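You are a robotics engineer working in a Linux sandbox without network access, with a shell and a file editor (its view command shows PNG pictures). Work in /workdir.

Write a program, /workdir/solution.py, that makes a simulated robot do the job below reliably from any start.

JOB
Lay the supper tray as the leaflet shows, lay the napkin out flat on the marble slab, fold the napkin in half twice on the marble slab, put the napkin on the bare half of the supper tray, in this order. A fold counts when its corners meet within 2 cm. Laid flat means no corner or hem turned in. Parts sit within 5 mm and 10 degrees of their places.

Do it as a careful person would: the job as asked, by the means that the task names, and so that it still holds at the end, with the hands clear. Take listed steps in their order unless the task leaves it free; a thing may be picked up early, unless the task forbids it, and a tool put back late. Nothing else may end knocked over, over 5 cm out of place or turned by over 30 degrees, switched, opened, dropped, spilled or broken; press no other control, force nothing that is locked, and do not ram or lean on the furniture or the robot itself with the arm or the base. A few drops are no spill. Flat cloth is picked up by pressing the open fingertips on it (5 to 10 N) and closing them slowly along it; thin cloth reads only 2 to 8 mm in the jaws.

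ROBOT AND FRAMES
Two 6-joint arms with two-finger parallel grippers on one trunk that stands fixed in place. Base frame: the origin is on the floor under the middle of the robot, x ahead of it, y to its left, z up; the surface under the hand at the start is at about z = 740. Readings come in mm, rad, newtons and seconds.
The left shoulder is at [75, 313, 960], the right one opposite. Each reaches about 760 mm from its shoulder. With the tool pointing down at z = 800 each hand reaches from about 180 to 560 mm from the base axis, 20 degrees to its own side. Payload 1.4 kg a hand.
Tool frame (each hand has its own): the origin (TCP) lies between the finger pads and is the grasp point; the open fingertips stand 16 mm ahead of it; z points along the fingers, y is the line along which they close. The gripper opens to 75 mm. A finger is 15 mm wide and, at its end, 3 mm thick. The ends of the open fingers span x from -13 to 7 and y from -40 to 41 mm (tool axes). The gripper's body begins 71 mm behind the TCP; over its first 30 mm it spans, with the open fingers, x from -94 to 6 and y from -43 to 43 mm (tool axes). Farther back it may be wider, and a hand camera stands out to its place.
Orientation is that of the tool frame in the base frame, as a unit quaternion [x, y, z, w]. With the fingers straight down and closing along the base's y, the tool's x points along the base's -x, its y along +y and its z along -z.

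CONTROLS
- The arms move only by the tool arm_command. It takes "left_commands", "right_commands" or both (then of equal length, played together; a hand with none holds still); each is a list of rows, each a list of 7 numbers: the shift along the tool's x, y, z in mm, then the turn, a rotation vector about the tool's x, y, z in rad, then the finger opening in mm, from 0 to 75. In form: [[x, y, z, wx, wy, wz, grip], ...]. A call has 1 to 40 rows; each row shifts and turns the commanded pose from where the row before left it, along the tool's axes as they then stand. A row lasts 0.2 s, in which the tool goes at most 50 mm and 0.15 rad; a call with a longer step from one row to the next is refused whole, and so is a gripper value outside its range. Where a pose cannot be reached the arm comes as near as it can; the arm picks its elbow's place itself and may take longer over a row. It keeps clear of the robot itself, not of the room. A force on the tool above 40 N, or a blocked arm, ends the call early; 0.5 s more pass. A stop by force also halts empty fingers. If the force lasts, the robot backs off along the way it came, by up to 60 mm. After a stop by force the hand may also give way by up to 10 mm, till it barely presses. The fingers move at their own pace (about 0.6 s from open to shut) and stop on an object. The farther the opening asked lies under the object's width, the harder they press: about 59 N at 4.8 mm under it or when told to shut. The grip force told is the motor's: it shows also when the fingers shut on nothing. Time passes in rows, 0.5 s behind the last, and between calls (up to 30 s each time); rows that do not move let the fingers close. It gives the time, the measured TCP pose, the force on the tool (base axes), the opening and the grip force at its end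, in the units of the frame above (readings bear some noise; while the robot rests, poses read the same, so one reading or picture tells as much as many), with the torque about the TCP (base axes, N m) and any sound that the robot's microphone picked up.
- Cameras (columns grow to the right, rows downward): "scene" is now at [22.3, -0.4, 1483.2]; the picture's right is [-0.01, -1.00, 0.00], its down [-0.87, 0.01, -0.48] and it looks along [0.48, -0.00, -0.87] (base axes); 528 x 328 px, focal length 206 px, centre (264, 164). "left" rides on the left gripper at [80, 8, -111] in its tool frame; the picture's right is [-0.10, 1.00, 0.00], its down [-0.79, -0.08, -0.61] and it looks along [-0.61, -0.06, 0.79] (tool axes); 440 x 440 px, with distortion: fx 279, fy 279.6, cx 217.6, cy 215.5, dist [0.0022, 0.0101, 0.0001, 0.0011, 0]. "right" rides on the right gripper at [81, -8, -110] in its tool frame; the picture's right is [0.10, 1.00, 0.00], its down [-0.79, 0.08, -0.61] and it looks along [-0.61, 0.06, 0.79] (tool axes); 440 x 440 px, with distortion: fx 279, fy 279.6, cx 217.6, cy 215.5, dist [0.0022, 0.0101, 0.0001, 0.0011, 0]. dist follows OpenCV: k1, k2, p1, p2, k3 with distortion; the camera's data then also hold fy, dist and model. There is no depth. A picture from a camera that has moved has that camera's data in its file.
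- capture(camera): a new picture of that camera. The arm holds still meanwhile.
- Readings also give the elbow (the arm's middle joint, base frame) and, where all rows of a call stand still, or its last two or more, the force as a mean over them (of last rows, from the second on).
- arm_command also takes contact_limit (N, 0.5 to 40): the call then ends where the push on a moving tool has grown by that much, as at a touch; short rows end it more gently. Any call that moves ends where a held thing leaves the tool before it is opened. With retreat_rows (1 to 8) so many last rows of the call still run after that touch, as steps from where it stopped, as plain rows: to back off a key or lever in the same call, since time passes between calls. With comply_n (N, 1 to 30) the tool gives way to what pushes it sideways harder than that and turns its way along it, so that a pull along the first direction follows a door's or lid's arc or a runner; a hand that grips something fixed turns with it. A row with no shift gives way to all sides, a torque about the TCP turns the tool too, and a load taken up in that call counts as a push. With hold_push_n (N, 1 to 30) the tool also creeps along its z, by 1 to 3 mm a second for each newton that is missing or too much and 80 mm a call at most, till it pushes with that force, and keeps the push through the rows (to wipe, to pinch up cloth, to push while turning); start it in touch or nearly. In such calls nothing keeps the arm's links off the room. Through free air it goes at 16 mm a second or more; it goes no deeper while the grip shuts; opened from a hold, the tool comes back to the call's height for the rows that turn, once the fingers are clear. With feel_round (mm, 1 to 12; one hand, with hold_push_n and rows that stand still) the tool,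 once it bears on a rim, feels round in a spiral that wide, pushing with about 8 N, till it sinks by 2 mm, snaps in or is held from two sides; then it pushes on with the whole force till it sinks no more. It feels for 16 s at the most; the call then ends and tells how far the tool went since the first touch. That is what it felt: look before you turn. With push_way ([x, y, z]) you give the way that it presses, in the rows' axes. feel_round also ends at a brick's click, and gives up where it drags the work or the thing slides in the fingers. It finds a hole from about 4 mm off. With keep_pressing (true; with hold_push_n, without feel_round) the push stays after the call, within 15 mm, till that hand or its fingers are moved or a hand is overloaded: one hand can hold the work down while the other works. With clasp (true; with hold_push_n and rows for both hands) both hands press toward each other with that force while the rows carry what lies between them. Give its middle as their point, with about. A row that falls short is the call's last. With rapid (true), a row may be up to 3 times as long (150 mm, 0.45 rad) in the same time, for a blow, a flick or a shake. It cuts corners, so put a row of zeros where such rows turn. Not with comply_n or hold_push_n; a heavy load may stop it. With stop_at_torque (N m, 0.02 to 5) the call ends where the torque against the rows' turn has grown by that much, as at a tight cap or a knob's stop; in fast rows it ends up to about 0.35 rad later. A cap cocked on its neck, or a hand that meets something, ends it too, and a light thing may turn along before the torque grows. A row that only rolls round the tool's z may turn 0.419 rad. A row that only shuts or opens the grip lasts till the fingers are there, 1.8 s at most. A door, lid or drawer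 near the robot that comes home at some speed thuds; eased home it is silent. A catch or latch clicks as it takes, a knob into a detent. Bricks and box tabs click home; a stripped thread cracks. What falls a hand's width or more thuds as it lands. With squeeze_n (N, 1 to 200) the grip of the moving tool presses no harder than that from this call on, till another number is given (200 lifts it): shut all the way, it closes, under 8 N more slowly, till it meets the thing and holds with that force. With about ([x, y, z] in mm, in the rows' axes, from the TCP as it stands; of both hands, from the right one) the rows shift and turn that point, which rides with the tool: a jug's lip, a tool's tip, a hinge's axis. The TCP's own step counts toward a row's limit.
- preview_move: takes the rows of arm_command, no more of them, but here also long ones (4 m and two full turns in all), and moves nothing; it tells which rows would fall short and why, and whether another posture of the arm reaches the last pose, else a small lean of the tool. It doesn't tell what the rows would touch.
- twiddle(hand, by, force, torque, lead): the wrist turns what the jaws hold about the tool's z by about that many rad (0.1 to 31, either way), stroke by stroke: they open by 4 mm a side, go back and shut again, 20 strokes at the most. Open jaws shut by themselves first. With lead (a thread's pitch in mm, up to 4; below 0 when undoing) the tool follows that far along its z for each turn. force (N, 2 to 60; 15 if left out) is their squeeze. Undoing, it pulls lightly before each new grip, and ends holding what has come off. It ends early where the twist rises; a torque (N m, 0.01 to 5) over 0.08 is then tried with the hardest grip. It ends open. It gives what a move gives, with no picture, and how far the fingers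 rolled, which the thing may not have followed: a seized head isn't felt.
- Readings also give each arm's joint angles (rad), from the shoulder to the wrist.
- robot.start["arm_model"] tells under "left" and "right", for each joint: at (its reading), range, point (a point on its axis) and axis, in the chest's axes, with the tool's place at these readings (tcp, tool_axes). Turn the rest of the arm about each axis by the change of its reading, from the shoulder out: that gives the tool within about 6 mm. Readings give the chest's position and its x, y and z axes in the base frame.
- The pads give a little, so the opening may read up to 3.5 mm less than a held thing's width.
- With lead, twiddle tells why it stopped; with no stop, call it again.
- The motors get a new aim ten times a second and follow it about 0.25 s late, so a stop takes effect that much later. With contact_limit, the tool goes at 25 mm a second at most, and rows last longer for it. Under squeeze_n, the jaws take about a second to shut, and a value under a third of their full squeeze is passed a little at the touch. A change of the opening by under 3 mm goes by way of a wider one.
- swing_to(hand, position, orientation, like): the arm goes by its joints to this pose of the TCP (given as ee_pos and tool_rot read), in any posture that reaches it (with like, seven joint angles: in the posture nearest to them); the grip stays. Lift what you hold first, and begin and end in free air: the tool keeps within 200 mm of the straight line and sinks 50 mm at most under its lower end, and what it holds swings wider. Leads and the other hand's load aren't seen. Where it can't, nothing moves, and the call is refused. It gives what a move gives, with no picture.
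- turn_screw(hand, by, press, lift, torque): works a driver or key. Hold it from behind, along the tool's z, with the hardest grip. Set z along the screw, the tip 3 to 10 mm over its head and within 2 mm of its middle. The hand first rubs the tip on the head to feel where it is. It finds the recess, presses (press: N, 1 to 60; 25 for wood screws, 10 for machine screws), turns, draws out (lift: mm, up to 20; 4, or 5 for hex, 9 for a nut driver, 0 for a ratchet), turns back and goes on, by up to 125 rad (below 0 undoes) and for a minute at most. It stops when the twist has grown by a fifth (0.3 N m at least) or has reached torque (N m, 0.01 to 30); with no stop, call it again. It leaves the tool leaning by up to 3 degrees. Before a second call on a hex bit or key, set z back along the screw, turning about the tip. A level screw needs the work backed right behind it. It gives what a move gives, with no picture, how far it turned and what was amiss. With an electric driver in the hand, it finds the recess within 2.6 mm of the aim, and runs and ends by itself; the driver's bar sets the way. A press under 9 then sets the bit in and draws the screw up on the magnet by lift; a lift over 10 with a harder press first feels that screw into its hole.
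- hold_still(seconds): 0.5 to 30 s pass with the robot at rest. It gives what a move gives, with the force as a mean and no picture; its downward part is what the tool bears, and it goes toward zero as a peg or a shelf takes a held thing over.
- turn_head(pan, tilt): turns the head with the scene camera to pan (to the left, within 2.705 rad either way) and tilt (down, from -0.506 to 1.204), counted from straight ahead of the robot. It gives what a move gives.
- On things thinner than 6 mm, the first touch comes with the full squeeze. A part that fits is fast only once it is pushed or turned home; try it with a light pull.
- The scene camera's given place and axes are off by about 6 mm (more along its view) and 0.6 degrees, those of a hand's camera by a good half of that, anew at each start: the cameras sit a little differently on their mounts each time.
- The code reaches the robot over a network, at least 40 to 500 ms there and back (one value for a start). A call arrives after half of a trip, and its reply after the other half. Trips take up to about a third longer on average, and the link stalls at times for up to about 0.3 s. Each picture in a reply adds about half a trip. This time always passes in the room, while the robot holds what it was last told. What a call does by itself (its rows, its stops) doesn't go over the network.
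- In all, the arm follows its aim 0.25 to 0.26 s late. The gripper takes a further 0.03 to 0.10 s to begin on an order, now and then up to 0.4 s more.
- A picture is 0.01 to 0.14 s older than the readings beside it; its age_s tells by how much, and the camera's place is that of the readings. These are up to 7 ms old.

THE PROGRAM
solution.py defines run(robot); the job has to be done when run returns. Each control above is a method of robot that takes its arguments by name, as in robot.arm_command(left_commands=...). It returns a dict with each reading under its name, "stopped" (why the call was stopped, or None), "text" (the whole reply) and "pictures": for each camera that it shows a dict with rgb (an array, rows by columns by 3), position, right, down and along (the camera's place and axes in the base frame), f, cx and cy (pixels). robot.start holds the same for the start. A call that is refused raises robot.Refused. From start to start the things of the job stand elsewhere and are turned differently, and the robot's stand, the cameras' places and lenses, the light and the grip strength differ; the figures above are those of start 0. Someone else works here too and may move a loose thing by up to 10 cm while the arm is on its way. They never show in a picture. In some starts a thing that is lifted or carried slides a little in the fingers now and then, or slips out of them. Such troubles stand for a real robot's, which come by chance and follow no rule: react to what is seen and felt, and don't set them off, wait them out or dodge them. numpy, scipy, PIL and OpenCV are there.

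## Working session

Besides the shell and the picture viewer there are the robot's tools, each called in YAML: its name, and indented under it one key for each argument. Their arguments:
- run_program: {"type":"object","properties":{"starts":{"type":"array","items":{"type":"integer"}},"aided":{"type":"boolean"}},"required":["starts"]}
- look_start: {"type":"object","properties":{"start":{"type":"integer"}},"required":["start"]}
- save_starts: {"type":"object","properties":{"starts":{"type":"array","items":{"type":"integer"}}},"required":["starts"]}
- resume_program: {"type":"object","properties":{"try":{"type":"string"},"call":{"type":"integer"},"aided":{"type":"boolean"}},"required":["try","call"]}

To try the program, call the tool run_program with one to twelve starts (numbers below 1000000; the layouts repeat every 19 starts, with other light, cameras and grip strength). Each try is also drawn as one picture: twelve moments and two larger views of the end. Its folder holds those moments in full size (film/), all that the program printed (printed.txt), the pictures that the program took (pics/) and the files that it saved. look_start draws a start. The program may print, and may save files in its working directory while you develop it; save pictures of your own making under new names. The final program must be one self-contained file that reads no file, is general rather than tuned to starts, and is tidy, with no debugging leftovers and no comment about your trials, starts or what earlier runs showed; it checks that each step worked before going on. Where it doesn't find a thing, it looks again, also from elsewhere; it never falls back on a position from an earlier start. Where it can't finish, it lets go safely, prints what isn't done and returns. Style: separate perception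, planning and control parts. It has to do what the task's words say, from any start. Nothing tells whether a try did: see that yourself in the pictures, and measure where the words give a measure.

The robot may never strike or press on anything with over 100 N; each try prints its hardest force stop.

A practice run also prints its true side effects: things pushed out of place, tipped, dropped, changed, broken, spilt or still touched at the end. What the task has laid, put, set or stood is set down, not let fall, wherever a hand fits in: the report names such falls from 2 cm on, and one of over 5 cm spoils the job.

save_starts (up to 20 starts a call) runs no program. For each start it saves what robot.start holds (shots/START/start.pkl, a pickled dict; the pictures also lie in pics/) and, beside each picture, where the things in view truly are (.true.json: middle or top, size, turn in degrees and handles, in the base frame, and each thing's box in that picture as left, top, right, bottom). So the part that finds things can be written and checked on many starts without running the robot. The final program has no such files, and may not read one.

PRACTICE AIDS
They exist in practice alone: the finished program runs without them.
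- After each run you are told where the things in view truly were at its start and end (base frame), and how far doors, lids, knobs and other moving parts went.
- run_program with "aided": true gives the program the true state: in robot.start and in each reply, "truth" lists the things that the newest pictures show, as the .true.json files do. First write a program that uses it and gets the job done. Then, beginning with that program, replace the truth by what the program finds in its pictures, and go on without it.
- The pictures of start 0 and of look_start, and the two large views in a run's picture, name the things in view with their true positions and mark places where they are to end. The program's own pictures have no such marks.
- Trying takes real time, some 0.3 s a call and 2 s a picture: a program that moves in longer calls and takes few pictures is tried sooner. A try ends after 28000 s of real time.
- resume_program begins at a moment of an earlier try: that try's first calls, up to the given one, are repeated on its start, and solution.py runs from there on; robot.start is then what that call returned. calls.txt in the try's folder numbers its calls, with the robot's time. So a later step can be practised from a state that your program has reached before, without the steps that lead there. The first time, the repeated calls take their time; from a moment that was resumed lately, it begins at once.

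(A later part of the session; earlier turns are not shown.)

```bash
cd /workdir; cat dev/p9_cloth.py
```

```text
# ======================================================================================
# The job: the napkin
# ======================================================================================

TAUT = 9.0      # each hand is told to go this much farther than a held hem lets it


class HeldEdge:
    """An edge of the napkin in the fingers, on its way to its goals on the opposite edge.

    For each hand, leans tells how far its fingers are to point back along the cloth at the end, stubs how much
    cloth they hold, and motions how the cloth that it sees lying has turned and shifted since it was pinched."""

    ARC = (-110, 107, 0.2), (-63, 89, 0.55), (-31, 49, 0.9)

    def __init__(self, hands, arms, napkin, sources, goals, leans, stubs, aside):
        self.hands, self.arms, self.napkin, self.goals, self.leans, self.stubs = hands, arms, napkin, goals, leans, stubs
        self.ahead = unit((goals - sources).sum(0))
        self.across, self.sides = np.cross(UP, self.ahead), np.linspace(1, -1, len(arms))[:, None] * (len(arms) - 1)
        self.held = [about(UP, wrap(heading(self.ahead) - heading(arm.axes()[:, 1]), np.pi)) @ arm.axes() for arm in arms]
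        self.start, self.half = self.measure()
        self.aside = aside + (self.start - sources.mean(0)) @ self.across
        self.motions = []

    def measure(self):
        """The middle between the fingertips, on the table, and half their distance."""
        tips = at_height([arm.tips() + arm.miss() for arm in self.arms], TABLE_Z)
        return tips.mean(0), norm(tips[0] - tips[-1]) / 2

    def go(self, ends, forward, pull, path, step=10):
        """Follows rows of a way forward from the ends, a height and a share of the lean; two hands pull the hem taut."""
        leftward = np.cross(UP, forward)
        ends = ends + self.sides * (self.half + pull) * leftward
        self.hands.carry(self.arms, [[(end + d * forward + z * UP, about(leftward, share * lean) @ axes)
                                      for end, axes, lean in zip(ends, self.held, self.leans)] for d, z, share in path], step)

    def lift(self, path, drag):
        """Lifts the edge, which drags the cloth back by about that much, and gives the pictures taken there."""
        self.go(self.start, self.ahead, TAUT, path)
        self.half = self.measure()[1]
        views = [arm.look() for arm in self.arms]
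        self.motions = [self.napkin.motion(views, self.ahead, np.eye(3), -drag * self.ahead, min(7.5 + drag / 2.4, 40))] * len(views)
        self.follow(views)
        return views

    def follow(self, views):
        self.motions = [self.napkin.motion([view], self.ahead, *motion) for view, motion in zip(views, self.motions)]
        watched(self.napkin, self.motions, self.goals, self.arms)  #D

    def landing(self):
        """For each hand, the point on the middle line beside which it has to end; and the way forward there."""
        ends = np.array([spin @ goal + shift for goal, (spin, shift) in zip(self.goals, self.motions)])
        leftward = unit(ends[0] - ends[-1] + self.motions[0][0] @ self.across)
        forward = np.cross(leftward, UP)
        return ends.mean(0) + self.aside * leftward - np.outer(self.stubs, forward), forward

    def lay_over(self, height):
        """Takes the edge over to the opposite one and lets it go; gives where the held points lie, and the way they came."""
        self.go(*self.landing(), 2, self.ARC)
        self.follow([arm.look() for arm in self.arms])
        ends, forward = self.landing()
        self.go(ends, forward, 2, [(-10, height + 10, 1), (-3, height, 1), (0, height, 1)], 5)
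        for arm in self.arms:
            arm.settle(1.5, 3)
        self.hands.let_slip(self.arms, forward)
        return ends + np.outer(self.stubs, forward) + self.sides * self.half * np.cross(UP, forward), forward

    def lay_back(self):
        self.go(self.start, self.ahead, 2, [(30, 50, 0), (0, 11, 0)])
        self.hands.let_go(self.arms, -self.ahead, 10)


class NapkinWork:
    """Corners are counted anticlockwise from the near right one."""

    def __init__(self, hands, table, tray):
        self.hands, self.slab, self.tray = hands, table.slab.middle, tray
        self.turned, self.mishaps = False, 0
        board_edge = table.board.middle[1] - np.abs(table.board.axes[1]) @ table.board.half
        left = min(self.slab[1] + 15, self.slab[1] / 2 + 112, board_edge - 160)
        self.middle = at_height([max(402, self.slab[0] - 42), max(left, self.slab[1] - 30)], TABLE_Z)

    def look(self, middle=None, half=(165, 165)):
        """Looks where the napkin should be; if it isn't all there, looks again where it is seen."""
        hands, middle = self.hands, self.middle if middle is None else middle
        for _ in range(2):
            hands.park(hands.right)
            points = middle + np.array(combinations(*np.outer(half, np.linspace(-1, 1, 7)), [0])).T
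            views = hands.look_at(hands.left, points, 130 + 1.45 * max(half), 0)
            self.views = views  #D
            try:
                self.napkin = Napkin(views, middle, self.tray)
                if self.napkin.all_seen:
                    break
            except Trouble:
                middle = at_height(self.slab - [0, 110, 0], TABLE_Z)
                self.napkin = Napkin(hands.look_over(middle - [220, 380, 0], middle + [220, 380, 0]), middle, self.tray, 420)
            P('AGAIN', self.napkin.middle - middle)  #D
            middle = at_height(self.napkin.middle, middle[2])
        return self.napkin

    def plan_hems(self, takes, laters, bite=28.0, dip=0.5):
        """Pinches for the left hand or for both. A take is a corner, its neighbour, and the distance from the corner.

        The inner finger comes down a bite from the hem; after a mishap the pinch is varied."""
        bite, dip, further = np.array([bite, dip, 0]) + [(0, 0, 0), (0, 0, 4), (4, -1, 8), (-3, 1.5, 0)][self.mishaps % 4]
        hems = [self.napkin.hem_point(corner, toward, distance + further) for corner, toward, distance in takes]
        wishes = [(point + (bite / 2 - 6) * inward, inward, later) for (point, inward), later in zip(hems, laters)]
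        return self.hands.plan_touches(self.hands.both[:len(takes)], wishes, pinch_track(bite + 12, bite / 2 - 1, dip))

    def lay_down(self, arm):
        hands, closing = self.hands, way(heading(arm.axes()[:, 1]))
        outward = closing * np.sign(closing @ (arm.tips() - self.napkin.middle))
        if arm.tips()[2] > TABLE_Z + 60:
            outward = unit([-1, 0.7 if arm is hands.left else -0.7, 0])
            hands.park(hands.other(arm))
            hands.carry([arm], [[(self.middle + d * outward + z * UP, arm.axes())] for d, z in ((-60, 240), (130, 12))], 20)
        hands.let_go([arm], outward)

    def put_down(self):
        """After a mishap: a hand that still holds cloth lays it down, and both hands rise."""
        for arm in sorted(self.hands.both, key=Arm.holds):
            if arm.holds():
                with suppress(Trouble):
                    self.lay_down(arm)
            if arm.holds() or arm.tips()[2] < TABLE_Z + 65:
                arm.set_grip([15, 30, 45])
                with suppress(Trouble):
                    self.hands.shift([arm], 55 * UP, 12)

    def draw_out(self):
        """Pulls the crumpled napkin by its far left part, so that two corners lie apart and within reach."""
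        hands, arms, napkin = self.hands, [self.hands.left], self.napkin
        inward = unit(napkin.middle - napkin.corners[2])
        point = napkin.corners[2] + 30 * inward
        hands.pinch(arms, hands.plan_touches(arms, [(point, inward, None)], pinch_track(50, 1, 0), 1))
        pull = self.middle + [70, 112, 0] - point
        hands.glide(arms, [0.1 * pull + 20 * UP, 0.95 * pull + 20 * UP, pull], 15)
        hands.glide(arms, [30 * UP, 80 * UP], 10, [15, 30, 45])

    def plan_spread(self, first, second, insets):
        chord = wrap(heading(self.napkin.corners[first] - self.napkin.corners[second]) - np.pi / 2)
        takes = [(first, second, insets[0]), (second, first, insets[1])]
        inwards = np.array([heading(self.napkin.hem_point(*take)[1]) for take in takes])
        turns = -chord - wrap(inwards - chord, np.pi)
        laters = [(self.middle + [-120, y, 0], angle, 0) for y, angle in zip((110, -110), inwards + turns)]
        return self.plan_hems(takes, laters), turns, NAPKIN_SIDE - sum(insets)

    def spread(self):
        """Lifts the napkin by two corners, lets it hang with a taut hem and lays it down toward the robot."""
        hands, arms, middle = self.hands, self.hands.both, self.middle
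        plan, turns, width = self.choose_spread()
        starts, held = hands.pinch(arms, plan)
        between, centre = starts[0] - starts[1], starts.mean(0)
        chord, half = wrap(heading(between) - np.pi / 2), norm(between) / 2 + 4

        def station(point, share=1.0):
            across = half * way((1 - share) * chord + np.pi / 2)
            return [(point + side * across, about(UP, share * turned) @ axes) for side, turned, axes in zip((1, -1), turns, held)]

        above, hang = at_height(centre + 70 * unit(self.napkin.middle - centre), 880), middle + [80, 0, 300]
        hands.carry(arms, [station(above, 0), station(at_height((above + middle) / 2, 980), 0.4),
                           station(middle + [20, 0, 290], 0.8), station(hang)], 25)
        while (arms[1].miss() - arms[0].miss())[1] / 2 < TAUT - 2 and half < width / 2 + TAUT:
            half = min(half + 8, width / 2 + TAUT)
            hands.carry(arms, [station(hang)], 6)
        path = [(168, 295), (166, 266), (105, 242), (22, 158), (-58, 78), (-122, 10)]
        hands.carry(arms, [station(middle + [x, 0, z]) for x, z in path], 15)
        hands.let_go(arms, way(np.pi), length=37)
        self.turned = self.napkin.area > 0.6 * NAPKIN_SIDE ** 2

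    def turn_hem_out(self):
        """Both hands scoop the near hem outward, where it has fallen back over the cloth."""
        hems = [self.napkin.hem_point(*take) for take in ((3, 0, 40), (0, 3, 40))]
        depths = np.clip((NAPKIN_SIDE - self.napkin.sides()[[2, 0]]) / 2 + 24, 36, 50)
        self.hands.smooth(self.hands.both, [(point + depth * inward, -inward) for (point, inward), depth in zip(hems, depths)], SCOOP)

    def stroke(self, point, outward, *manner):
        """Strokes with the nearer hand, or with the other if that one can't."""
        for arm in self.hands.nearer_first(point):
            try:
                self.hands.park(self.hands.other(arm))
                return self.hands.smooth([arm], [(point, outward)], *manner)
            except Trouble as trouble:
                P("TROUBLE stroke", trouble)  #D
                self.put_down()

    def iron_corner(self, corner, dent):
        (point, first), (_, second) = [self.napkin.hem_point(corner, (corner + side) % 4, 0) for side in (1, -1)]
        inward = unit(first + second)
        self.stroke(point + max(48, 1.6 * dent + 12) * inward, -inward)

    def iron_corners(self):
        for corner, dent in enumerate(self.napkin.dents()[0]):
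            if dent > 12:
                self.iron_corner(corner, dent)

    def lay_flat(self, steps=()):
        steps, self.turned = list(steps), False
        for _ in range(14):
            napkin = self.look()
            right, far, left, near = napkin.sides() / NAPKIN_SIDE
            if self.turned and napkin.is_spread() and steps[-2:] != [self.iron_corners] * 2:
                if napkin.dents()[0].max() < (20 if steps[-1] == self.iron_corners else 12):
                    return
                steps.append(self.iron_corners)
            elif 0 < self.mishaps < 3 and steps[-1] == self.draw_out and napkin.area < 0.37 * NAPKIN_SIDE ** 2:
                steps.append(self.draw_out)
            elif self.mishaps and norm(napkin.middle - self.middle) > 70 / self.mishaps and steps[-1] != self.centre:
                steps.append(self.centre)
            elif not steps or napkin.area < 0.6 * NAPKIN_SIDE ** 2 and steps[-3:] == [self.spread] * 3:
                steps.append(self.draw_out)
            elif min(far, near) > 0.92 and 0.76 < min(right, left) < 0.93 and steps[-2:] != [self.turn_hem_out] * 2:
                steps.append(self.turn_hem_out)
            else:
                steps.append(self.spread)
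            P("STEP", steps[-1].__name__)  #D
            self.attempt(steps[-1])
        raise Trouble("the napkin doesn't lie flat")

    def slide(self, shift):
        """Presses both fingertips on the napkin's leading side and draws it along."""
        napkin, ahead = self.napkin, unit(shift)
        point = napkin.middle + 0.55 * min(((napkin.hull - napkin.middle) @ ahead).max(), 160) * ahead
        P('SLIDE', shift)  #D
        self.hands.smooth([self.hands.left], [(point, ahead)], np.array([[0, 0, 0, 50], [norm(shift), 0, 0, 50]]))

    def centre(self):
        self.slide(self.middle - self.napkin.middle)

    def attempt(self, step):
        try:
            step()
            self.mishaps = 0
        except Trouble as trouble:
            P("TROUBLE", trouble, [a.stopped for a in self.hands.both])  #D
            self.mishaps += 1
            self.put_down()
        return not self.mishaps

    def choose_spread(self):
        napkin = self.napkin
        crumpled = napkin.area < 0.6 * NAPKIN_SIDE ** 2
        for first, second in [(3, 0), (1, 0), (0, 1)] if crumpled else [(1, 0), (0, 1), (3, 0)]:
            try:
                return self.plan_spread(first, second, (32, 12) if crumpled else (12, 12))
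            except Trouble:
                continue
        raise Trouble("no two corners are within reach")

    def take_edge(self, takes, bite, dip, leans, stubs, aside):
        """Pinches an edge that is to be laid on the opposite one."""
        hands, arms = self.hands, self.hands.both[:len(takes)]
        sources, goals = np.swapaxes([self.napkin.counterparts(*take) for take in takes], 0, 1)
        laters = [(0.15 * source + 0.85 * goal + 20 * UP, heading(goal - source), 2 * (len(arms) == 1))
                  for source, goal in zip(sources, goals)]
        hands.pinch(arms, self.plan_hems(takes, laters, bite, dip))
        if max(arm.opening for arm in arms) > 5.5:
            raise Trouble("the cloth is wedged between the fingertips")
        return HeldEdge(hands, arms, self.napkin, sources, goals, leans, stubs, aside)

    def make_room(self, near, half):
        """Slides the napkin away from the robot and from the tray's rim, if the fingers don't get at its edges."""
        lacking = at_height([near, self.tray.pose[0][1] + 155, 0] - self.napkin.frame().min(0), 0)
        if lacking.max() > 18:
            shift = np.maximum(lacking, 0)
            self.slide(shift)
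            self.look(self.napkin.middle + shift, half)

    def fold_away(self):
        """The first fold: both hands take the near hem to the far one."""
        hands, self.flat = self.hands, self.napkin.weave
        self.make_room(258, (165, 165))
        edge = self.take_edge([(3, 0, 17), (0, 3, self.V['inset'])], bite=29, dip=0.5, leans=(0.45, 0), stubs=(18, 29), aside=4)
        back = np.clip(edge.start[0] - 215, 0, 65)
        edge.lift([(0, 25, 0), (-0.4 * back, 60, 0.3), (-back, 76, 0.6), (50 - back, 92, 0.2)], drag=back + 18)
        hems, forward = edge.lay_over(18)
        self.attempt(lambda: hands.smooth(hands.both, [(hem - 60 * forward + UP, forward) for hem in hems]))
        self.look(hems.mean(0) - 70 * forward, (95, 165))
        P('STAGE fold1')  #D

    def hang_out(self):
        """Lifts the halved napkin by its fold, so that a turned hem drops out, and lays it down again."""
        hands, arms = self.hands, self.hands.both
        hems = [self.napkin.hem_point(*take) for take in ((3, 0, 18), (0, 3, 18))]
        plan = hands.plan_touches(arms, [(point + 5 * inward, inward, None) for point, inward in hems], pinch_track(42, 17, 1.5))
        starts, held = hands.pinch(arms, plan, 9)
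        ahead = unit(hems[0][1] + hems[1][1])
        ends = starts + np.outer([TAUT, -TAUT], np.cross(UP, ahead))
        path = (0, 25), (25, 84), (84, 150), (160, 150), (158, 128), (97, 104), (50, 60), (0, 12)
        hands.carry(arms, [[(end + d * ahead + z * UP, axes) for end, axes in zip(ends, held)] for d, z in path], 12)
        hands.let_go(arms, -ahead, 12, 34)
        self.look(self.napkin.middle, (95, 165))
        P('STAGE fold1')  #D

    def fold_leftward(self):
        """The second fold: the left hand takes both layers of the right edge to the left one."""
        self.make_room(0, (95, 165))
        napkin = self.napkin
        right, _, left, _ = napkin.sides()
        edge = self.take_edge([(0, 1, min(right, left + 8) - 61)], bite=39, dip=2, leans=[1.1], stubs=[36.5], aside=-4.5)
        if self.hands.left.opening < 1.85 and self.mishaps < 2:
            raise Trouble("the fingers hold one layer only")
        if napkin.still_lies(*edge.lift([(0, 25, 0), (30, 62, 0), (80, 85, 0)], drag=9), 0):
            edge.lay_back()
            raise Trouble("a layer of the napkin stayed behind")
        (hem,), forward = edge.lay_over(25)
        self.look(hem - 70 * forward, (95, 95))
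        P('STAGE fold2')  #D
        self.iron_open_corner()

    def iron_open_corner(self):
        napkin = self.napkin
        point, inward = napkin.hem_point(2, 3, 25)
        outward = unit(0.6 * np.cross(UP, inward) - inward)
        for distance in (115, 55) if napkin.evenness(2, 65, 85) < 0.27 else (60,):
            self.stroke(point - distance * outward + 2 * UP, outward)
        self.look(napkin.middle + 15 * outward, (95, 95))
        P('STAGE ironed', self.napkin.is_folded(2))  #D

    def even_up(self):
        """Works the top layer outward where it stays short of the lower ones."""
        for _ in range(3):
            gap, point, inward = max((self.napkin.shortfall(toward, self.flat) for toward in (1, 3)), key=lambda found: found[0])
            if not 13 < gap < 45:
                break
            plog('even', round(gap), np.round(inward[:2]))  #D
            self.stroke(point + (gap + 11 - min(gap, 18) / 2) * inward + UP, -inward, shuffle_track(min(gap, 18)), 9)
            self.look(self.napkin.middle, (95, 95))
            P('STAGE even')  #D

    def move_to_tray(self):
        """Takes the folded napkin by its closed corner and draws it over the tray's rim."""
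        hands, arms, frame, bare = self.hands, [self.hands.left], self.napkin.frame(), self.tray.point([-58, 5, 0])
        inward, ahead = unit(frame[2] - frame[0]), way(-0.75 * np.pi)
        wish = frame[0] + 13 * inward, inward, (bare, heading(-ahead), 0)
        (start,), (held,) = hands.pinch(arms, hands.plan_touches(arms, [wish], pinch_track(48, 24, 2), 10))
        held = about(UP, wrap(heading(-ahead) - heading(inward))) @ held
        goal = at_height(bare + 73 * ahead, TABLE_Z)
        bend = goal - 70 * ahead + 46 * UP
        for point in [start + [0, -20, 40], bend + [0, 120, 0], bend, goal + 20 * UP]:
            if point[1] < start[1] or point[2] < TABLE_Z + 30:
                hands.carry(arms, [[(point, held)]], 12)
                plog('carried', tp(arms))  #D
        hands.let_go(arms, ahead, 19, 30)

    def fold_twice(self):
        steps = []
        for _ in range(12):
            napkin = self.napkin
            if napkin.is_folded(2):
                return self.even_up()
            if napkin.is_spread():
                steps.append(self.fold_away)
            elif napkin.misshape(1) < 45:
                even = napkin.is_folded(1) or steps.count(self.hang_out) > 1
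                steps.append(self.fold_leftward if even else self.hang_out)
            elif napkin.area > 0.4 * NAPKIN_SIDE ** 2:
                self.lay_flat([self.fold_away])
                continue
            elif steps.count(self.iron_open_corner) < 2:
                steps.append(self.iron_open_corner)
            else:
                break
            if not self.attempt(steps[-1]):
                self.look(napkin.middle)
        raise Trouble("the napkin's corners don't meet")

    def put_on(self, tray):
        self.tray, bare = tray, tray.point([-64, 0, TRAY_FLOOR])
        self.look(self.napkin.middle, (95, 95))
        for _ in range(4):
            moved = self.attempt(self.move_to_tray)
            napkin = self.look(bare if moved else self.napkin.middle, (95, 95))
            P('STAGE tray', napkin.middle - bare, napkin.sides())  #D
            if np.abs(napkin.middle - bare)[:2].max() < 30:
                return
        raise Trouble("the napkin isn't on the tray's bare half")
```

```bash
cd /workdir; cat dev/p9z_job.py; cat dev/p5_clothplan.py
```

```text
# ======================================================================================
# The job as a whole
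# ======================================================================================

# The first pictures: the hand's bearing, reach, height, roll, tilt and opening.
SURVEY = {"right": [(45, 300, 985, 0, 0, 75), (30, 400, 930, 60, 0, 75), (60, 380, 985, -20, 15, 0), (75, 380, 960, -70, 0, 75),
                    (55, 330, 930, 20, -8, 0), (15, 280, 985, 40, 0, 75), (0, 260, 985, 0, 0, 75)],
          "left": [(70, 250, 985, 0, 0, 0), (52, 370, 985, -10, 12, 0), (40, 390, 950, -75, 0, 75), (30, 250, 985, 0, 0, 0),
                   (15, 380, 985, 0, 15, 0), (-5, 400, 930, 70, 0, 75), (-25, 250, 985, 0, 0, 0), (-45, 400, 950, 50, 0, 75),
                   (-25, 340, 890, 0, -15, 75), (10, 330, 990, -60, 0, 75)]}


def survey(hands):
    """Looks over the table with both hands and calibrates the arms by these pictures."""
    calibration, views = Calibration([arm.model for arm in hands.both]), []
    hands.travel(hands.left, hands.polar(hands.left, *SURVEY["left"][0][:5]), 0)
    for arm in (hands.right, hands.left):
        own = []
        for *pose, opening in SURVEY[arm.side]:
            hands.travel(arm, hands.polar(arm, *pose), opening)
            own.append(arm.look())
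            calibration.add(own[-1])
        calibration.tips[arm.side] = find_fingertips([view for view in own if view.opening > 70])
        arm.model.white = find_white(own)
        views += own
    calibration.solve()
    table = Table(views)
    calibration.decks = [table.board, Box(table.tray.middle - 7 * UP, [160, 105, 4], table.tray.axes)]
    calibration.solve((2, 1.2, 0.8, 0.6, 0.6, 0.6))
    DEV.note('models', **{a.side: dict(errors=a.model.errors) for a in hands.both})  #D
    return Table(views), views


def run(robot):
    hands = Hands(robot)
    undone = ["lay the tray", "lay the napkin flat", "fold it twice", "put it on the tray", "check the tray"]
    try:
        table, views = survey(hands)
        tray_work = TrayWork(hands, table, views)
        tray_work.lay_all()
        undone.pop(0)
        napkin_work = NapkinWork(hands, table, tray_work.tray)
        napkin_work.lay_flat()
        undone.pop(0)
        napkin_work.fold_twice()
        undone.pop(0)
        tray_work.check_all()
        napkin_work.put_on(tray_work.tray)
        undone.pop(0)
        tray_work.check_all()
    except (Trouble, robot.Refused) as trouble:
        print(f"Not done: {', '.join(undone)} ({trouble})")
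    finally:
        hands.withdraw()
    finish(hands, tray_work)  #D


# ======================================================================================
# Planning: hands on the cloth
# ======================================================================================

PINCH_OPENING = 40.0


def pinch_track(opening=PINCH_OPENING, slide=13.0, dip=0.5):
    """A track has rows of: the hand's way ahead, its rise, the lean that lowers the hind finger, and the opening."""
    return np.array([[0, 0, dip / opening, opening], [slide, 0, dip / opening, 0]])


def shuffle_track(gap):
    """The front finger stands on a lower layer that shows by this gap; the hind one draws the top layer toward it."""
    opening, closing = gap + 13, gap + 4
    return np.array([[0, 0, 0, opening], [closing / 2, 0, 0, opening - closing]])


STROKE = np.array([[0, 0, 0.05, 0], [9, 0, 0.05, 10], [45, 0, 0.05, 70]])
SCOOP = np.array([[0, 0, 0.03, 0], [11, 0, 0.03, 17], [21, 6, 0.3, 38], [31, 6, 0.22, 55], [41, 1, 0.04, 73]])


def touch_options(model, point, ahead, later, track, solids, weight):
    """Costs and motor angles (hovering, just above, along the track) of the ways to touch at a point, best first.

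    The fingers are to move along ahead. later is a place where they must be able to move along another heading,
    that heading, and the cost of having to lean otherwise there."""
    pleat = heading(ahead) + np.pi / 2
    yaw, tilt = combinations(pleat + np.radians(np.arange(-180, 180, 7.5)), np.radians(np.arange(-20, 50, 5.0)))
    stops = np.vstack([track[0], track[0], track, track[-1]])
    stops[[0, 1, -1], 1] += 14
    axes = about(way(pleat + wrap(yaw - pleat, np.pi))[:, None], -stops[:, 2]) @ tool_axes(yaw, tilt)[:, None]
    places = point + stops[:, :2] @ [ahead, UP] - axes @ TIPS
    places[:, 0] -= 52 * axes[:, 0, :, 2]
    q, good = model.solve(places, axes)
    cost = np.abs(tilt) + tilt ** 2 + 0.15 * q[:, 1, 5] ** 2 + weight * np.abs(wrap(yaw - pleat, np.pi))
    if later is not None:
        place, later_yaw = later[0], yaw + later[1] - heading(ahead)
        then, reached = model.solve(place - tool_axes(later_yaw, tilt) @ TIPS, tool_axes(later_yaw, tilt))
        roll = wrap(later_yaw - model.kin.bearing(place))
        cost = cost + 4 * np.maximum(np.abs(roll) - 1.85, 0) + later[2] * ~(reached & (then[:, 2] > 0.75) & (tilt > -0.1))
    q, cost = q[good.all(1), :-1], cost[good.all(1)]
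    room = np.min([arm_clearance(model, q[:, k], opening, solids) for k, opening in enumerate(stops[:-1, 3])], 0)
    order = np.argsort(np.where(room > 3, cost, np.inf))[:(room > 3).sum()]
    return cost[order], q[order]


def best_together(models, options):
    """The cheapest of each arm's options such that the arms stay well apart; None if there is none."""
    if not all(len(cost) for cost, _ in options):
        return None
    if len(models) == 1:
        return [options[0][1][0]]
    coarse = np.r_[0, 1, 28:30, 30:39:2, 39:42, 44:55]
    (first, radii), (second, _) = [model.balls(q[:150], PINCH_OPENING, False) for model, (_, q) in zip(models, options)]
    first, second, radii = first[..., coarse, :], second[..., coarse, :], radii[coarse]
    costs = options[0][0][:150, None] + options[1][0][:150]
    order, best, choice = np.argsort(costs, axis=None), np.inf, None
    for start in range(0, len(order), 300):
        a, b = np.unravel_index(order[start:start + 300], costs.shape)
        if costs[a[0], b[0]] >= best:
            break
        spare = gap_between(first[a], radii, second[b], radii).min(1) - ARM_GAP
        total = costs[a, b] + np.where(spare > 6, np.maximum(30 - spare, 0) / 60, np.inf)
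        if total.min() < best:
            best, choice = total.min(), [options[0][1][a[total.argmin()]], options[1][1][b[total.argmin()]]]
    return choice


def plan_touches(models, wishes, track, solids, weight=3.0):
    """Each arm's motor angles, and the openings, for wishes of a point, a way ahead and a later need."""
    found = best_together(models, [touch_options(model, *wish, track, solids, weight) for model, wish in zip(models, wishes)])
    if not found:
        raise Trouble("the napkin can't be reached there")
    return found, track[:, 3]


def plan_carry(models, starts, stations, solids, step):
    """Paths that take the fingertips through stations (a point and wanted axes for each hand), leaning as needed."""
    twist, lean, aside = combinations(np.radians([-90, -60, -40, -25, -12, 0, 12, 25, 40, 60, 90]),
                                      np.radians(np.arange(-36, 79, 6)), np.radians([-30, -15, 0, 15, 30]))
    paths = [[q] for q in starts]
    for station in stations:
        options = []
        for model, path, (point, wanted) in zip(models, paths, station):
            place, before = model.pose(path[-1])
            bearing = model.kin.bearing(point)
            axes = about(way(bearing), aside) @ about(way(bearing - np.pi / 2), lean) @ about(UP, twist) @ wanted
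            spin = turn_vector(before.T @ axes)
            share = np.array([[1 / 3], [2 / 3], [1.0]])
            axes = before @ turn(spin[:, None] * share)
            tips = place + before @ TIPS
            q, good = model.solve(tips + (point - tips) * share - axes @ TIPS, axes)
            cost = 1.3 * np.abs(twist) + 0.6 * np.hypot(lean, aside) + 0.3 * norm(spin) + 2 * np.maximum(0.75 - q[:, -1, 2], 0)
            q, cost = q[good.all(1)], cost[good.all(1)]
            cost = cost + np.where(arm_clearance(model, q, PINCH_OPENING, solids).min(1) > 4, 0, np.inf)
            order = np.argsort(cost)[:np.isfinite(cost).sum()]
            options.append((cost[order], q[order]))
        found = best_together(models, options)
        if not found:
            P("carry", np.round(station[0][0]), [len(c) for c, _ in options])  #D
            raise Trouble("the napkin can't be carried there")
        ends = [q[-1] for q in found]
        lines = [np.array([path[-1], *straight_path(model, path[-1], [model.pose(end)], step)])
                 for model, path, end in zip(models, paths, ends)]
        for path, line in zip(paths, lines):
            path += list(resample(line, np.arange(len(line)), max(map(len, lines)))[1:])
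    return [path[1:] for path in paths]
```

```bash
cd /workdir; cat dev/p3_napkin.py; cat dev/p7_hands.py
```

```text
# ======================================================================================
# Perception: the napkin
# ======================================================================================

NAPKIN_SIDE = 288.0
CHECKS, CHECK_PITCH = 12, 23.3      # whole dark checks along a side, and their spacing


class Napkin:
    """The napkin's outline from above, and its four outermost corners, anticlockwise from the near right one."""

    def __init__(self, views, middle, tray, reach=260):
        grid = Grid(middle - reach, middle + reach)
        points = grid.points(middle[2] + 3)
        red, seen = mosaic(views, points, lambda view: view.redness)
        red = seen * (red - np.median(red[seen & (np.abs(red) < 0.12)]))
        self.tray = tray
        cloth = self.cover(views, red, points, 1)
        outlines = cv2.findContours(cloth, cv2.RETR_EXTERNAL, cv2.CHAIN_APPROX_NONE)[0]
        outline = max(outlines, key=cv2.contourArea, default=None)
        if outline is None or cv2.contourArea(outline) < 5000:
            raise Trouble("the napkin is not in view")
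        self.grid, self.area, self.pattern = grid, cv2.contourArea(outline), blur(cloth_shade(red), 1.5)
        self.looks = cloth_looks(red, cloth, 1)
        self.all_seen = cv2.erode(np.uint8(seen), disc(4))[outline[:, 0, 1], outline[:, 0, 0]].mean() > 0.94
        self.outline = at_height(grid.place(outline[:, 0]), TABLE_Z)
        self.hull = at_height(grid.place(cv2.convexHull(outline)[:, 0]), TABLE_Z)
        self.corners = widest_four(self.hull)
        self.middle = self.corners.mean(0)
        self.weave = Weave(grid, red, self.frame())

    def cover(self, views, red, points, step):
        """1 where the napkin lies, on a grid of that step. The tray is as red as its stripes, but more yellow.

        The laid half of the tray is left out, for the spoon is as red as the checks."""
        yellow, _ = mosaic(views, points, lambda view: view.warmth - view.redness - view.model.white @ [1, -1])
        tray = (self.tray.box().distance(points) < 14) & (yellow > 0.22)
        red = red * (self.tray.box([110, 0, 11], [60, 100, 11]).distance(points) > 0)
        cloth = np.uint8(red > np.where(tray, 0.55, 0.1)) & cv2.dilate(np.uint8(red > 0.6), disc(22 // step))
        return cv2.morphologyEx(cv2.erode(cloth, disc(1 // step)), cv2.MORPH_CLOSE, disc(12 // step))

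    def box(self):
        return Box((self.hull.min(0) + self.hull.max(0)) / 2, np.ptp(self.hull, axis=0) / 2 + [-10, -10, 55])

    def edge(self, start, end, low, high):
        """A point and the direction of the outline between low and high mm along the way from start to end."""
        ahead = unit(end - start)
        inward = np.cross(UP, ahead) * np.sign(np.cross(ahead, self.middle - start)[2])
        along, across = (self.outline - start) @ ahead, (self.outline - start) @ inward
        stops = np.linspace(low, high, 24)
        depth = np.array([across[np.abs(along - stop) < 4].min(initial=99) for stop in stops])
        slope = np.median((depth[12:] - depth[:12]) / (stops[12] - stops[0]))
        return start + np.median(depth - slope * stops) * inward, unit(ahead + slope * inward)

    def frame(self):
        """Where the corners would be if the four sides ran straight on."""
        sides = zip(self.corners, np.roll(self.corners, -1, 0))
        lines = [self.edge(a, b, 0.08 * norm(b - a), 0.92 * norm(b - a)) for a, b in sides]
        return np.array([crossing(*lines[k - 1], *lines[k]) for k in range(4)])

    def hem_point(self, corner, toward, distance):
        """The point of the edge at that distance from a corner, and the way inward there."""
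        if self.weave.is_whole():
            return self.weave.hem_point(corner, toward, distance)
        start, end, other = self.corners[[corner, toward, (2 * corner - toward) % 4]]
        point, ahead = self.edge(start, end, max(distance - 25, 4), distance + 35)
        meeting = crossing(point, ahead, *self.edge(start, other, 4, 40))
        inward = np.cross(UP, ahead) * np.sign(np.cross(end - start, self.middle - start)[2])
        return point + (distance + np.clip((meeting - point) @ ahead, -6, 6)) * ahead, inward

    def counterparts(self, corner, toward, distance):
        """A point of an edge, and the point of the opposite edge on which a fold has to lay it."""
        if self.weave.is_whole():
            return [self.hem_point(*edge, distance)[0] for edge in ((corner, toward), ((2 * corner - toward) % 4, (corner + 2) % 4))]
        point = self.frame()[[corner, toward]].mean(0)
        return [point, 2 * self.frame().mean(0) - point]

    def dents(self):
        """How far the outline stays from each corner of the weave, and from each of its hems."""
        rim = np.array([[self.weave.place(at) for at in row] for row in np.linspace(self.weave.corners, np.roll(self.weave.corners, -1, 0), 13)])
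        gaps = norm(rim[:, :, None] - self.outline).min(-1)
        return gaps[0], gaps[2:-2].max(0)

    def sides(self):
        frame = self.frame()
        return norm(np.roll(frame, -1, 0) - frame)

    def is_spread(self):
        return self.weave.is_whole() and self.dents()[1].max() < 14 and self.sides()[0] > 275

    def evenness(self, corner, *distances):
        """How plainly the checks show on the way in from a corner: about 0.45 where the cloth is smooth."""
        frame = self.frame()
        ways = unit(frame[[(corner + 1) % 4, corner - 1]] - frame[corner])
        patch = Grid([-24, -24], [24, 24]).points(0).reshape(-1, 3)
        shades = sample(self.pattern, self.grid.pixel(frame[corner] + np.outer(distances, unit(ways.sum(0)))[:, None] + patch))
        shades = unit(shades - shades.mean(1, keepdims=True)) / len(patch) ** 0.5
        return np.abs(shades @ np.exp(2j * np.pi * patch @ self.weave.ways.T / CHECK_PITCH ** 2)).min()

    def misshape(self, times):
        """How far the sides are from those of a napkin folded so many times."""
        return np.abs(self.sides() - np.tile([NAPKIN_SIDE / 2, NAPKIN_SIDE / times], 2) - 2).max()

    def is_folded(self, times):
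        return self.misshape(times) < 20 and min(self.evenness(corner, 65, 85) for corner in (times, 2)) > 0.2

    def shortfall(self, toward, flat):
        """How far the top layer of four stays inside the outline beside the open corner, that point, and the way inward.

        flat is the weave as it was before the napkin was folded."""
        hems = flat.corners[1] * [1, -1]
        expected = self.weave.number(self.frame().mean(0)) + [2.95, 2.9]
        number = hems + np.round(expected - hems) + unit(flat.corners[toward] - flat.corners[2])
        point, inward = self.hem_point(2, toward, CHECK_PITCH + 4)
        return (self.weave.place(number) - point) @ inward, point, inward

    def still_lies(self, view, corner):
        """Whether the view shows cloth where that corner lay."""
        patch = self.frame()[corner] + 30 * unit(self.middle - self.frame()[corner])
        red, seen = mosaic([view], Grid(patch - 20, patch + 20, 2).points(), lambda view: view.redness)
        return seen.mean() > 0.3 and (red[seen] > 0.5).mean() > 0.1

    def glimpse(self, view, ahead, spin, shift):
        """Points on and around the cloth that a hand sees ahead of it, moved back by a motion, and their shades."""
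        points = self.grid.points(TABLE_Z + 3)[::2, ::2]
        now = points @ spin.T + shift
        red, seen = mosaic([view], now, lambda view: view.redness)
        red = seen * (red - np.median(view.redness[(view.clear > 0) & (np.abs(view.redness) < 0.12)]))
        seen = cv2.erode(np.uint8(seen), disc(3)) & cv2.dilate(np.uint8(self.looks[::2, ::2] > 1), disc(20)) > 0
        seen &= ((now - view.tool[0] - view.tool[1] @ TIPS) @ ahead > 12) & (norm(now - view.place) < 1.9 * (view.place[2] - TABLE_Z))
        some = slice(None, None, seen.sum() // 600 + 1)
        return points[seen][some], cloth_looks(red, self.cover([view], red, now, 2), 2)[seen][some]

    def misfit(self, places, shades, pivot, tried):
        """How ill the shades fit under each tried motion: a shift in x and y, and a turn about the pivot."""
        fits = []
        for part in np.array_split(tried, 16):
            before = (places - pivot - at_height(part, 0)[:, None]) @ about(UP, part[:, 2]) + pivot
            fits.append(np.abs(sample(self.looks, self.grid.pixel(before)) - shades).mean(1))
        return np.concatenate(fits) + 0.02 * ((tried / [30, 30, 0.1]) ** 2).sum(1)

    def motion(self, views, ahead, spin, shift, reach=11):
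        """Renews the turn and shift that the cloth has made, by its checks and its edge, within reach of the known one."""
        glimpses = [self.glimpse(view, ahead, spin, shift) for view in views]
        glimpses = [(places, shades) for places, shades in glimpses if len(places) > 240]
        if not glimpses:
            return spin, shift
        pivot, best = np.vstack([places for places, _ in glimpses]).mean(0), np.zeros(3)
        for steps, count in (([3.6, 3.6, 0.015 + reach / 3000], int(reach / 3.6)), ([0.6, 0.6, 0.005], 3)):
            tried = best + np.array(combinations(*[np.arange(-n, n + 1) for n in (count, count, 4)])).T * steps
            best = tried[sum(self.misfit(*glimpse, pivot, tried) for glimpse in glimpses).argmin()]
        more = about(UP, best[2])
        return spin @ more, shift + spin @ (pivot + at_height(best, 0) - more @ pivot)


class Weave:
    """The whole dark checks of the top layer, numbered away from the robot and to the left."""

    def __init__(self, grid, red, frame):
        soft = blur(np.minimum(red, 0.7), 3)
        points = at_height(grid.place(np.argwhere((soft == cv2.dilate(soft, disc(7))) & (soft > 0.42))[:, ::-1]), TABLE_Z)
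        if not len(points):
            raise Trouble("the napkin's checks are not in view")
        ways = self.ways = CHECK_PITCH * unit([frame[1] + frame[2] - frame[0] - frame[3], frame[2] + frame[3] - frame[0] - frame[1]])
        reached = [norm(points - frame.mean(0)).argmin()]
        numbers = [np.zeros(2)]
        for check, number in zip(reached, numbers):
            for step in np.vstack([np.eye(2), -np.eye(2)]):
                misses = norm(points - points[check] - step @ ways)
                if misses.min() < 6 and misses.argmin() not in reached:
                    reached.append(misses.argmin())
                    numbers.append(number + step)
        self.points, self.numbers = points[reached], np.array(numbers)
        self.numbers -= [max(range(1 - CHECKS, 1), key=lambda first: ((line >= first) & (line < first + CHECKS)).sum())
                         for line in self.numbers.T]
        self.count = ((self.numbers >= 0) & (self.numbers < CHECKS)).all(1).sum()
        (near, far), (right, left) = [self.hems(grid, soft, axis) for axis in (0, 1)]
        self.corners = np.array([[near, right], [far, right], [far, left], [near, left]])

    def hems(self, grid, soft, axis):
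        """The numbers of two opposite hems: one lies half a pitch out, the other runs through a further row of checks."""
        low, high = [sample(soft, grid.pixel([self.place(np.roll([row, along], axis)) for along in range(CHECKS)])).mean()
                     for row in (-0.85, CHECKS - 0.15)]
        return (-0.95, CHECKS - 0.5) if low > high else (-0.5, CHECKS - 0.05)

    def is_whole(self):
        return self.count > CHECKS * (CHECKS - 1) + 4

    def number(self, point):
        return self.numbers[0] + self.ways @ (point - self.points[0]) / CHECK_PITCH ** 2

    def place(self, number):
        """Where the cloth at these numbers would lie if it ran on flat from the inner checks nearby."""
        offsets = self.numbers - number
        far = norm(offsets) + 9 * ((self.numbers < 1) | (self.numbers > CHECKS - 2)).any(1)
        weights = np.exp(-(far - far.min()) ** 2 / 8)[:, None]
        return np.linalg.lstsq(np.c_[offsets, 1 + 0 * far] * weights, self.points * weights, rcond=None)[0][2]

    def hem_point(self, corner, toward, distance):
        along = unit(self.corners[toward] - self.corners[corner])
        point, further = [self.place(self.corners[corner] + along * (distance / CHECK_PITCH + more)) for more in (0, 3)]
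        return point, np.cross(UP, unit(further - point)) * (1 if toward == (corner + 1) % 4 else -1)


def cloth_shade(redness):
    """0 on the marble, 0.4 on the napkin's pink stripes and 1 on its dark checks."""
    return np.interp(redness, [0.03, 0.14, 0.7], [0, 0.4, 1])


def cloth_looks(redness, cover, step):
    """The shade, raised all over the napkin so that its edge counts for more than its checks."""
    return blur(cover * (1.5 + cloth_shade(redness)), 1.5 / step)


def crossing(first, first_way, second, second_way):
    sine = np.cross(first_way, second_way)[2]
    return first + first_way * np.cross(second - first, second_way)[2] / (sine if abs(sine) > 0.05 else np.inf)


def widest_four(hull):
    """The four points of a convex outline that span the largest area."""
    height = np.cross((hull[None] - hull[:, None])[:, :, None], (hull[None] - hull[:, None])[:, None])[..., 2]
    a, c = np.unravel_index((height.max(2) - height.min(2)).argmax(), height.shape[:2])
    corners = hull[[a, height[a, c].argmin(), c, height[a, c].argmax()]]
    return np.roll(corners, -corners.sum(1).argmin(), 0)


# ======================================================================================
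# Control: both arms among the things on the table
# ======================================================================================

class Hands:
    """Both arms; they keep clear of each other and of the solids."""

    LOW_THINGS = Box([400, 0, TABLE_Z], [900, 1500, 40])    # a hand that travels stays above this

    def __init__(self, robot):
        self.robot = robot
        self.both = self.left, self.right = [Arm(robot, "left"), Arm(robot, "right")]
        self.solids = []

    def other(self, arm):
        return self.right if arm is self.left else self.left

    def obstacles(self, arms):
        return [*self.solids, *[arm_solid(a.model, a.q, a.opening) for a in self.both if a not in arms]]

    def room(self, arm, opening, alone=False):
        solids = [self.LOW_THINGS, *self.obstacles(self.both if alone else [arm])]
        return lambda q: arm_clearance(arm.model, q, opening, solids, arm.load)

    def travel(self, arm, q, grip=None, step=40, make_way=True):
        """Goes to motor angles through free air; the other arm makes way if it must."""
        opening = max(arm.opening, grip or 0)
        for _ in range(3):
            try:
                path = free_path(arm.model, arm.aim, q, self.room(arm, opening), step)
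            except Trouble:
                if not make_way:
                    raise
                self.park(self.other(arm))
                path = free_path(arm.model, arm.aim, q, self.room(arm, opening), step)
            if arm.follow(path, grip):
                return arm.learn()
            if arm.stopped:
                break
        raise Trouble("an arm was stopped on its way")

    def polar(self, arm, bearing, radius, z, roll=0, tilt=0):
        """Motor angles for a pose given from the arm's own base, in degrees."""
        bearing, roll, tilt = np.radians([bearing, roll, tilt])
        q, _ = arm.model.solve(at_height(arm.model.kin.base + radius * way(bearing), z), tool_axes(bearing + roll, tilt))
        return np.clip(q, arm.model.kin.low, arm.model.kin.high)

    def park(self, arm):
        q = self.polar(arm, 45 if arm is self.left else -20, 280, 975)
        if np.abs(q - arm.aim).max() > 0.02:
            self.travel(arm, q, make_way=False)

    def withdraw(self):
        """Opens both hands and takes them away from the work."""
        for arm in self.both:
            with suppress(Trouble, self.robot.Refused):
                arm.set_grip([min(arm.opening + 20, 75)] * 3)
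                self.park(arm)

    def look_at(self, arm, points, distance, grip=None, most=3):
        """Pictures that together show the points."""
        unseen, views = np.ones(len(points), bool), []
        opening = arm.opening if grip is None else grip
        example = View(self.robot.start["pictures"][arm.side], arm.model, arm.q, opening)
        while unseen.any() and len(views) < most:
            q, sees = plan_view(example, arm.aim, points, unseen, distance, self.room(arm, opening, alone=True))
            if not len(q) or not sees[0, unseen].any():
                break
            self.travel(arm, q[0], grip)
            views.append(arm.look())
            unseen &= ~sees[0]
        if not views:
            raise Trouble("a place can't be looked at")
        return views

    def nearer_first(self, point):
        return sorted(self.both, key=lambda arm: norm((point - arm.model.kin.base)[:2]))

    def look_over(self, low, high):
        """Pictures of the table within these bounds, each part by the nearer arm."""
        points, views = Grid(low, high, 50).points().reshape(-1, 3), []
        for arm, side in zip(self.both, (points[:, 1] >= 0, points[:, 1] < 0)):
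            if side.any():
                self.park(self.other(arm))
                views += self.look_at(arm, points[side], 380, 0, 7)
        return views

    def look_closely(self, point, screens):
        """Two pictures of a point from different sides."""
        views = []
        for arm in self.nearer_first(point):
            self.park(self.other(arm))
            while len(views) < 2:
                q = plan_close_view(arm.model, arm.aim, point, views, screens, self.room(arm, 75))
                if not len(q):
                    break
                self.travel(arm, q[0], 75)
                views.append(arm.look())
            if views:
                return views
        raise Trouble("a place can't be looked at")

    @staticmethod
    def move_straight(arm, pose, step):
        if not arm.follow(straight_path(arm.model, arm.aim, [pose], step)):
            raise Trouble("a hand was stopped")

    def shift(self, arms, offset, step):
        if not drive({arm: arm.line(offset, step) for arm in arms}):
            raise Trouble("a hand was stopped")

    def carry(self, arms, stations, step, grips=None):
        """Takes the fingertips through stations: a point and wanted axes for each hand."""
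        paths = plan_carry([a.model for a in arms], [a.aim for a in arms], stations, self.obstacles(arms), step)
        if not drive(dict(zip(arms, paths)), grips):
            raise Trouble("the napkin slipped, or a hand was stopped")

    def glide(self, arms, offsets, step, grips=None):
        tips, axes = np.array([arm.tips() for arm in arms]), [arm.axes() for arm in arms]
        self.carry(arms, [list(zip(tips + offset, axes)) for offset in offsets], step, grips)

    def plan_touches(self, arms, wishes, track, weight=3.0):
        return plan_touches([arm.model for arm in arms], wishes, track, self.obstacles(self.both), weight)

    def rub(self, arms, plan, force):
        """Presses the fingertips down and takes them along a planned track; tells whether they got to its end."""
        stops, openings = plan
        grips = np.linspace(openings[0], openings[-1], int((np.ptp(openings) or 40) / 4) + 2)
        self.travel(arms[0], stops[0][0], grips[0])
        if len(arms) == 2:
            try:
                self.travel(arms[1], stops[1][0], grips[0], make_way=False)
            except Trouble:
                self.travel(arms[1], stops[1][0], grips[0])
                self.travel(arms[0], stops[0][0], grips[0], make_way=False)
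        if not drive({arm: np.linspace(q[0], q[1], 4)[1:] for arm, q in zip(arms, stops)}):
            raise Trouble("a hand was stopped")
        commands = {}
        for arm, q in zip(arms, stops):
            arm.settle(1.5, 2)
            down = arm.leading(np.linspace(q[1], q[2], 4)[1:])[:-2]
            along = arm.pressing(resample(q[2:], np.abs(openings - openings[0]) + np.arange(len(openings)) / 99, len(grips)), force)
            commands[arm] = down + [(down[-1] + along[0]) / 2] + along[:1] * 2 + along + along[-1:] * 3 + [q[-1]]
        return drive(commands, np.r_[[grips[0]] * 6, grips], lead=False)

    def pinch(self, arms, plan, force=8.0):
        """Gives where the fingertips hold the cloth, and their axes."""
        if not self.rub(arms, plan, force):
            raise Trouble("a hand was stopped")
        self.shift(arms, 12 * UP, 6)
        if not all(arm.holds() for arm in arms):
            raise Trouble("the fingers closed on nothing")
        return at_height([arm.tips() for arm in arms], TABLE_Z), [arm.axes() for arm in arms]

    def let_go(self, arms, ahead, height=9.0, length=40.0, pull=0.0):
        """Pulls on, opens and sweeps the held hem forward with the hind finger, so that it falls flat."""
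        held = [(at_height(arm.tips(), TABLE_Z + height + 13 * abs(arm.axes()[2, 1])), arm.axes()) for arm in arms]
        for distances, grips in (([15], [0] * int(pull / 4) + [7, 14, 20, 26]), ([26, length], 26)):
            for arm in arms:
                arm.settle(2.5, 2)
            self.carry(arms, [[(point + (pull + d) * ahead, axes) for point, axes in held] for d in distances], 4, grips)
        self.glide(arms, [25 * UP, 60 * UP - 25 * ahead], 12)

    def let_slip(self, arms, ahead):
        """Opens while the hind finger stays where it is, and rises so that the held hem is tipped forward."""
        plog('landed', tp(arms), [np.round(a.axes()[:, 2][:2] * 100).astype(int).tolist() + [yaw_of(a)] for a in arms])  #D
        lean = np.abs([arm.axes()[2, 1:2] for arm in arms])
        self.glide(arms, [18 * ahead + 15 * lean * UP], 3, [6, 12, 18, 24, 30])
        plog('opened')  #D
        clear = 20 * lean ** 3 * ahead
        self.glide(arms, [clear + 4 * ahead + 14 * (1 - lean ** 3) * UP, clear + 16 * ahead + 30 * UP, clear + 55 * UP], 8)
        plog('risen')  #D

    def smooth(self, arms, wishes, track=STROKE, force=5.0):
        """One fingertip pins the cloth while the other strokes away from it and lays over what stands up."""
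        self.rub(arms, self.plan_touches(arms, [(*wish, None) for wish in wishes], track, 6), force)
        self.glide(arms, [20 * UP, 55 * UP - 20 * wishes[0][1]], 12, max(track[-1, 3], 11))
```

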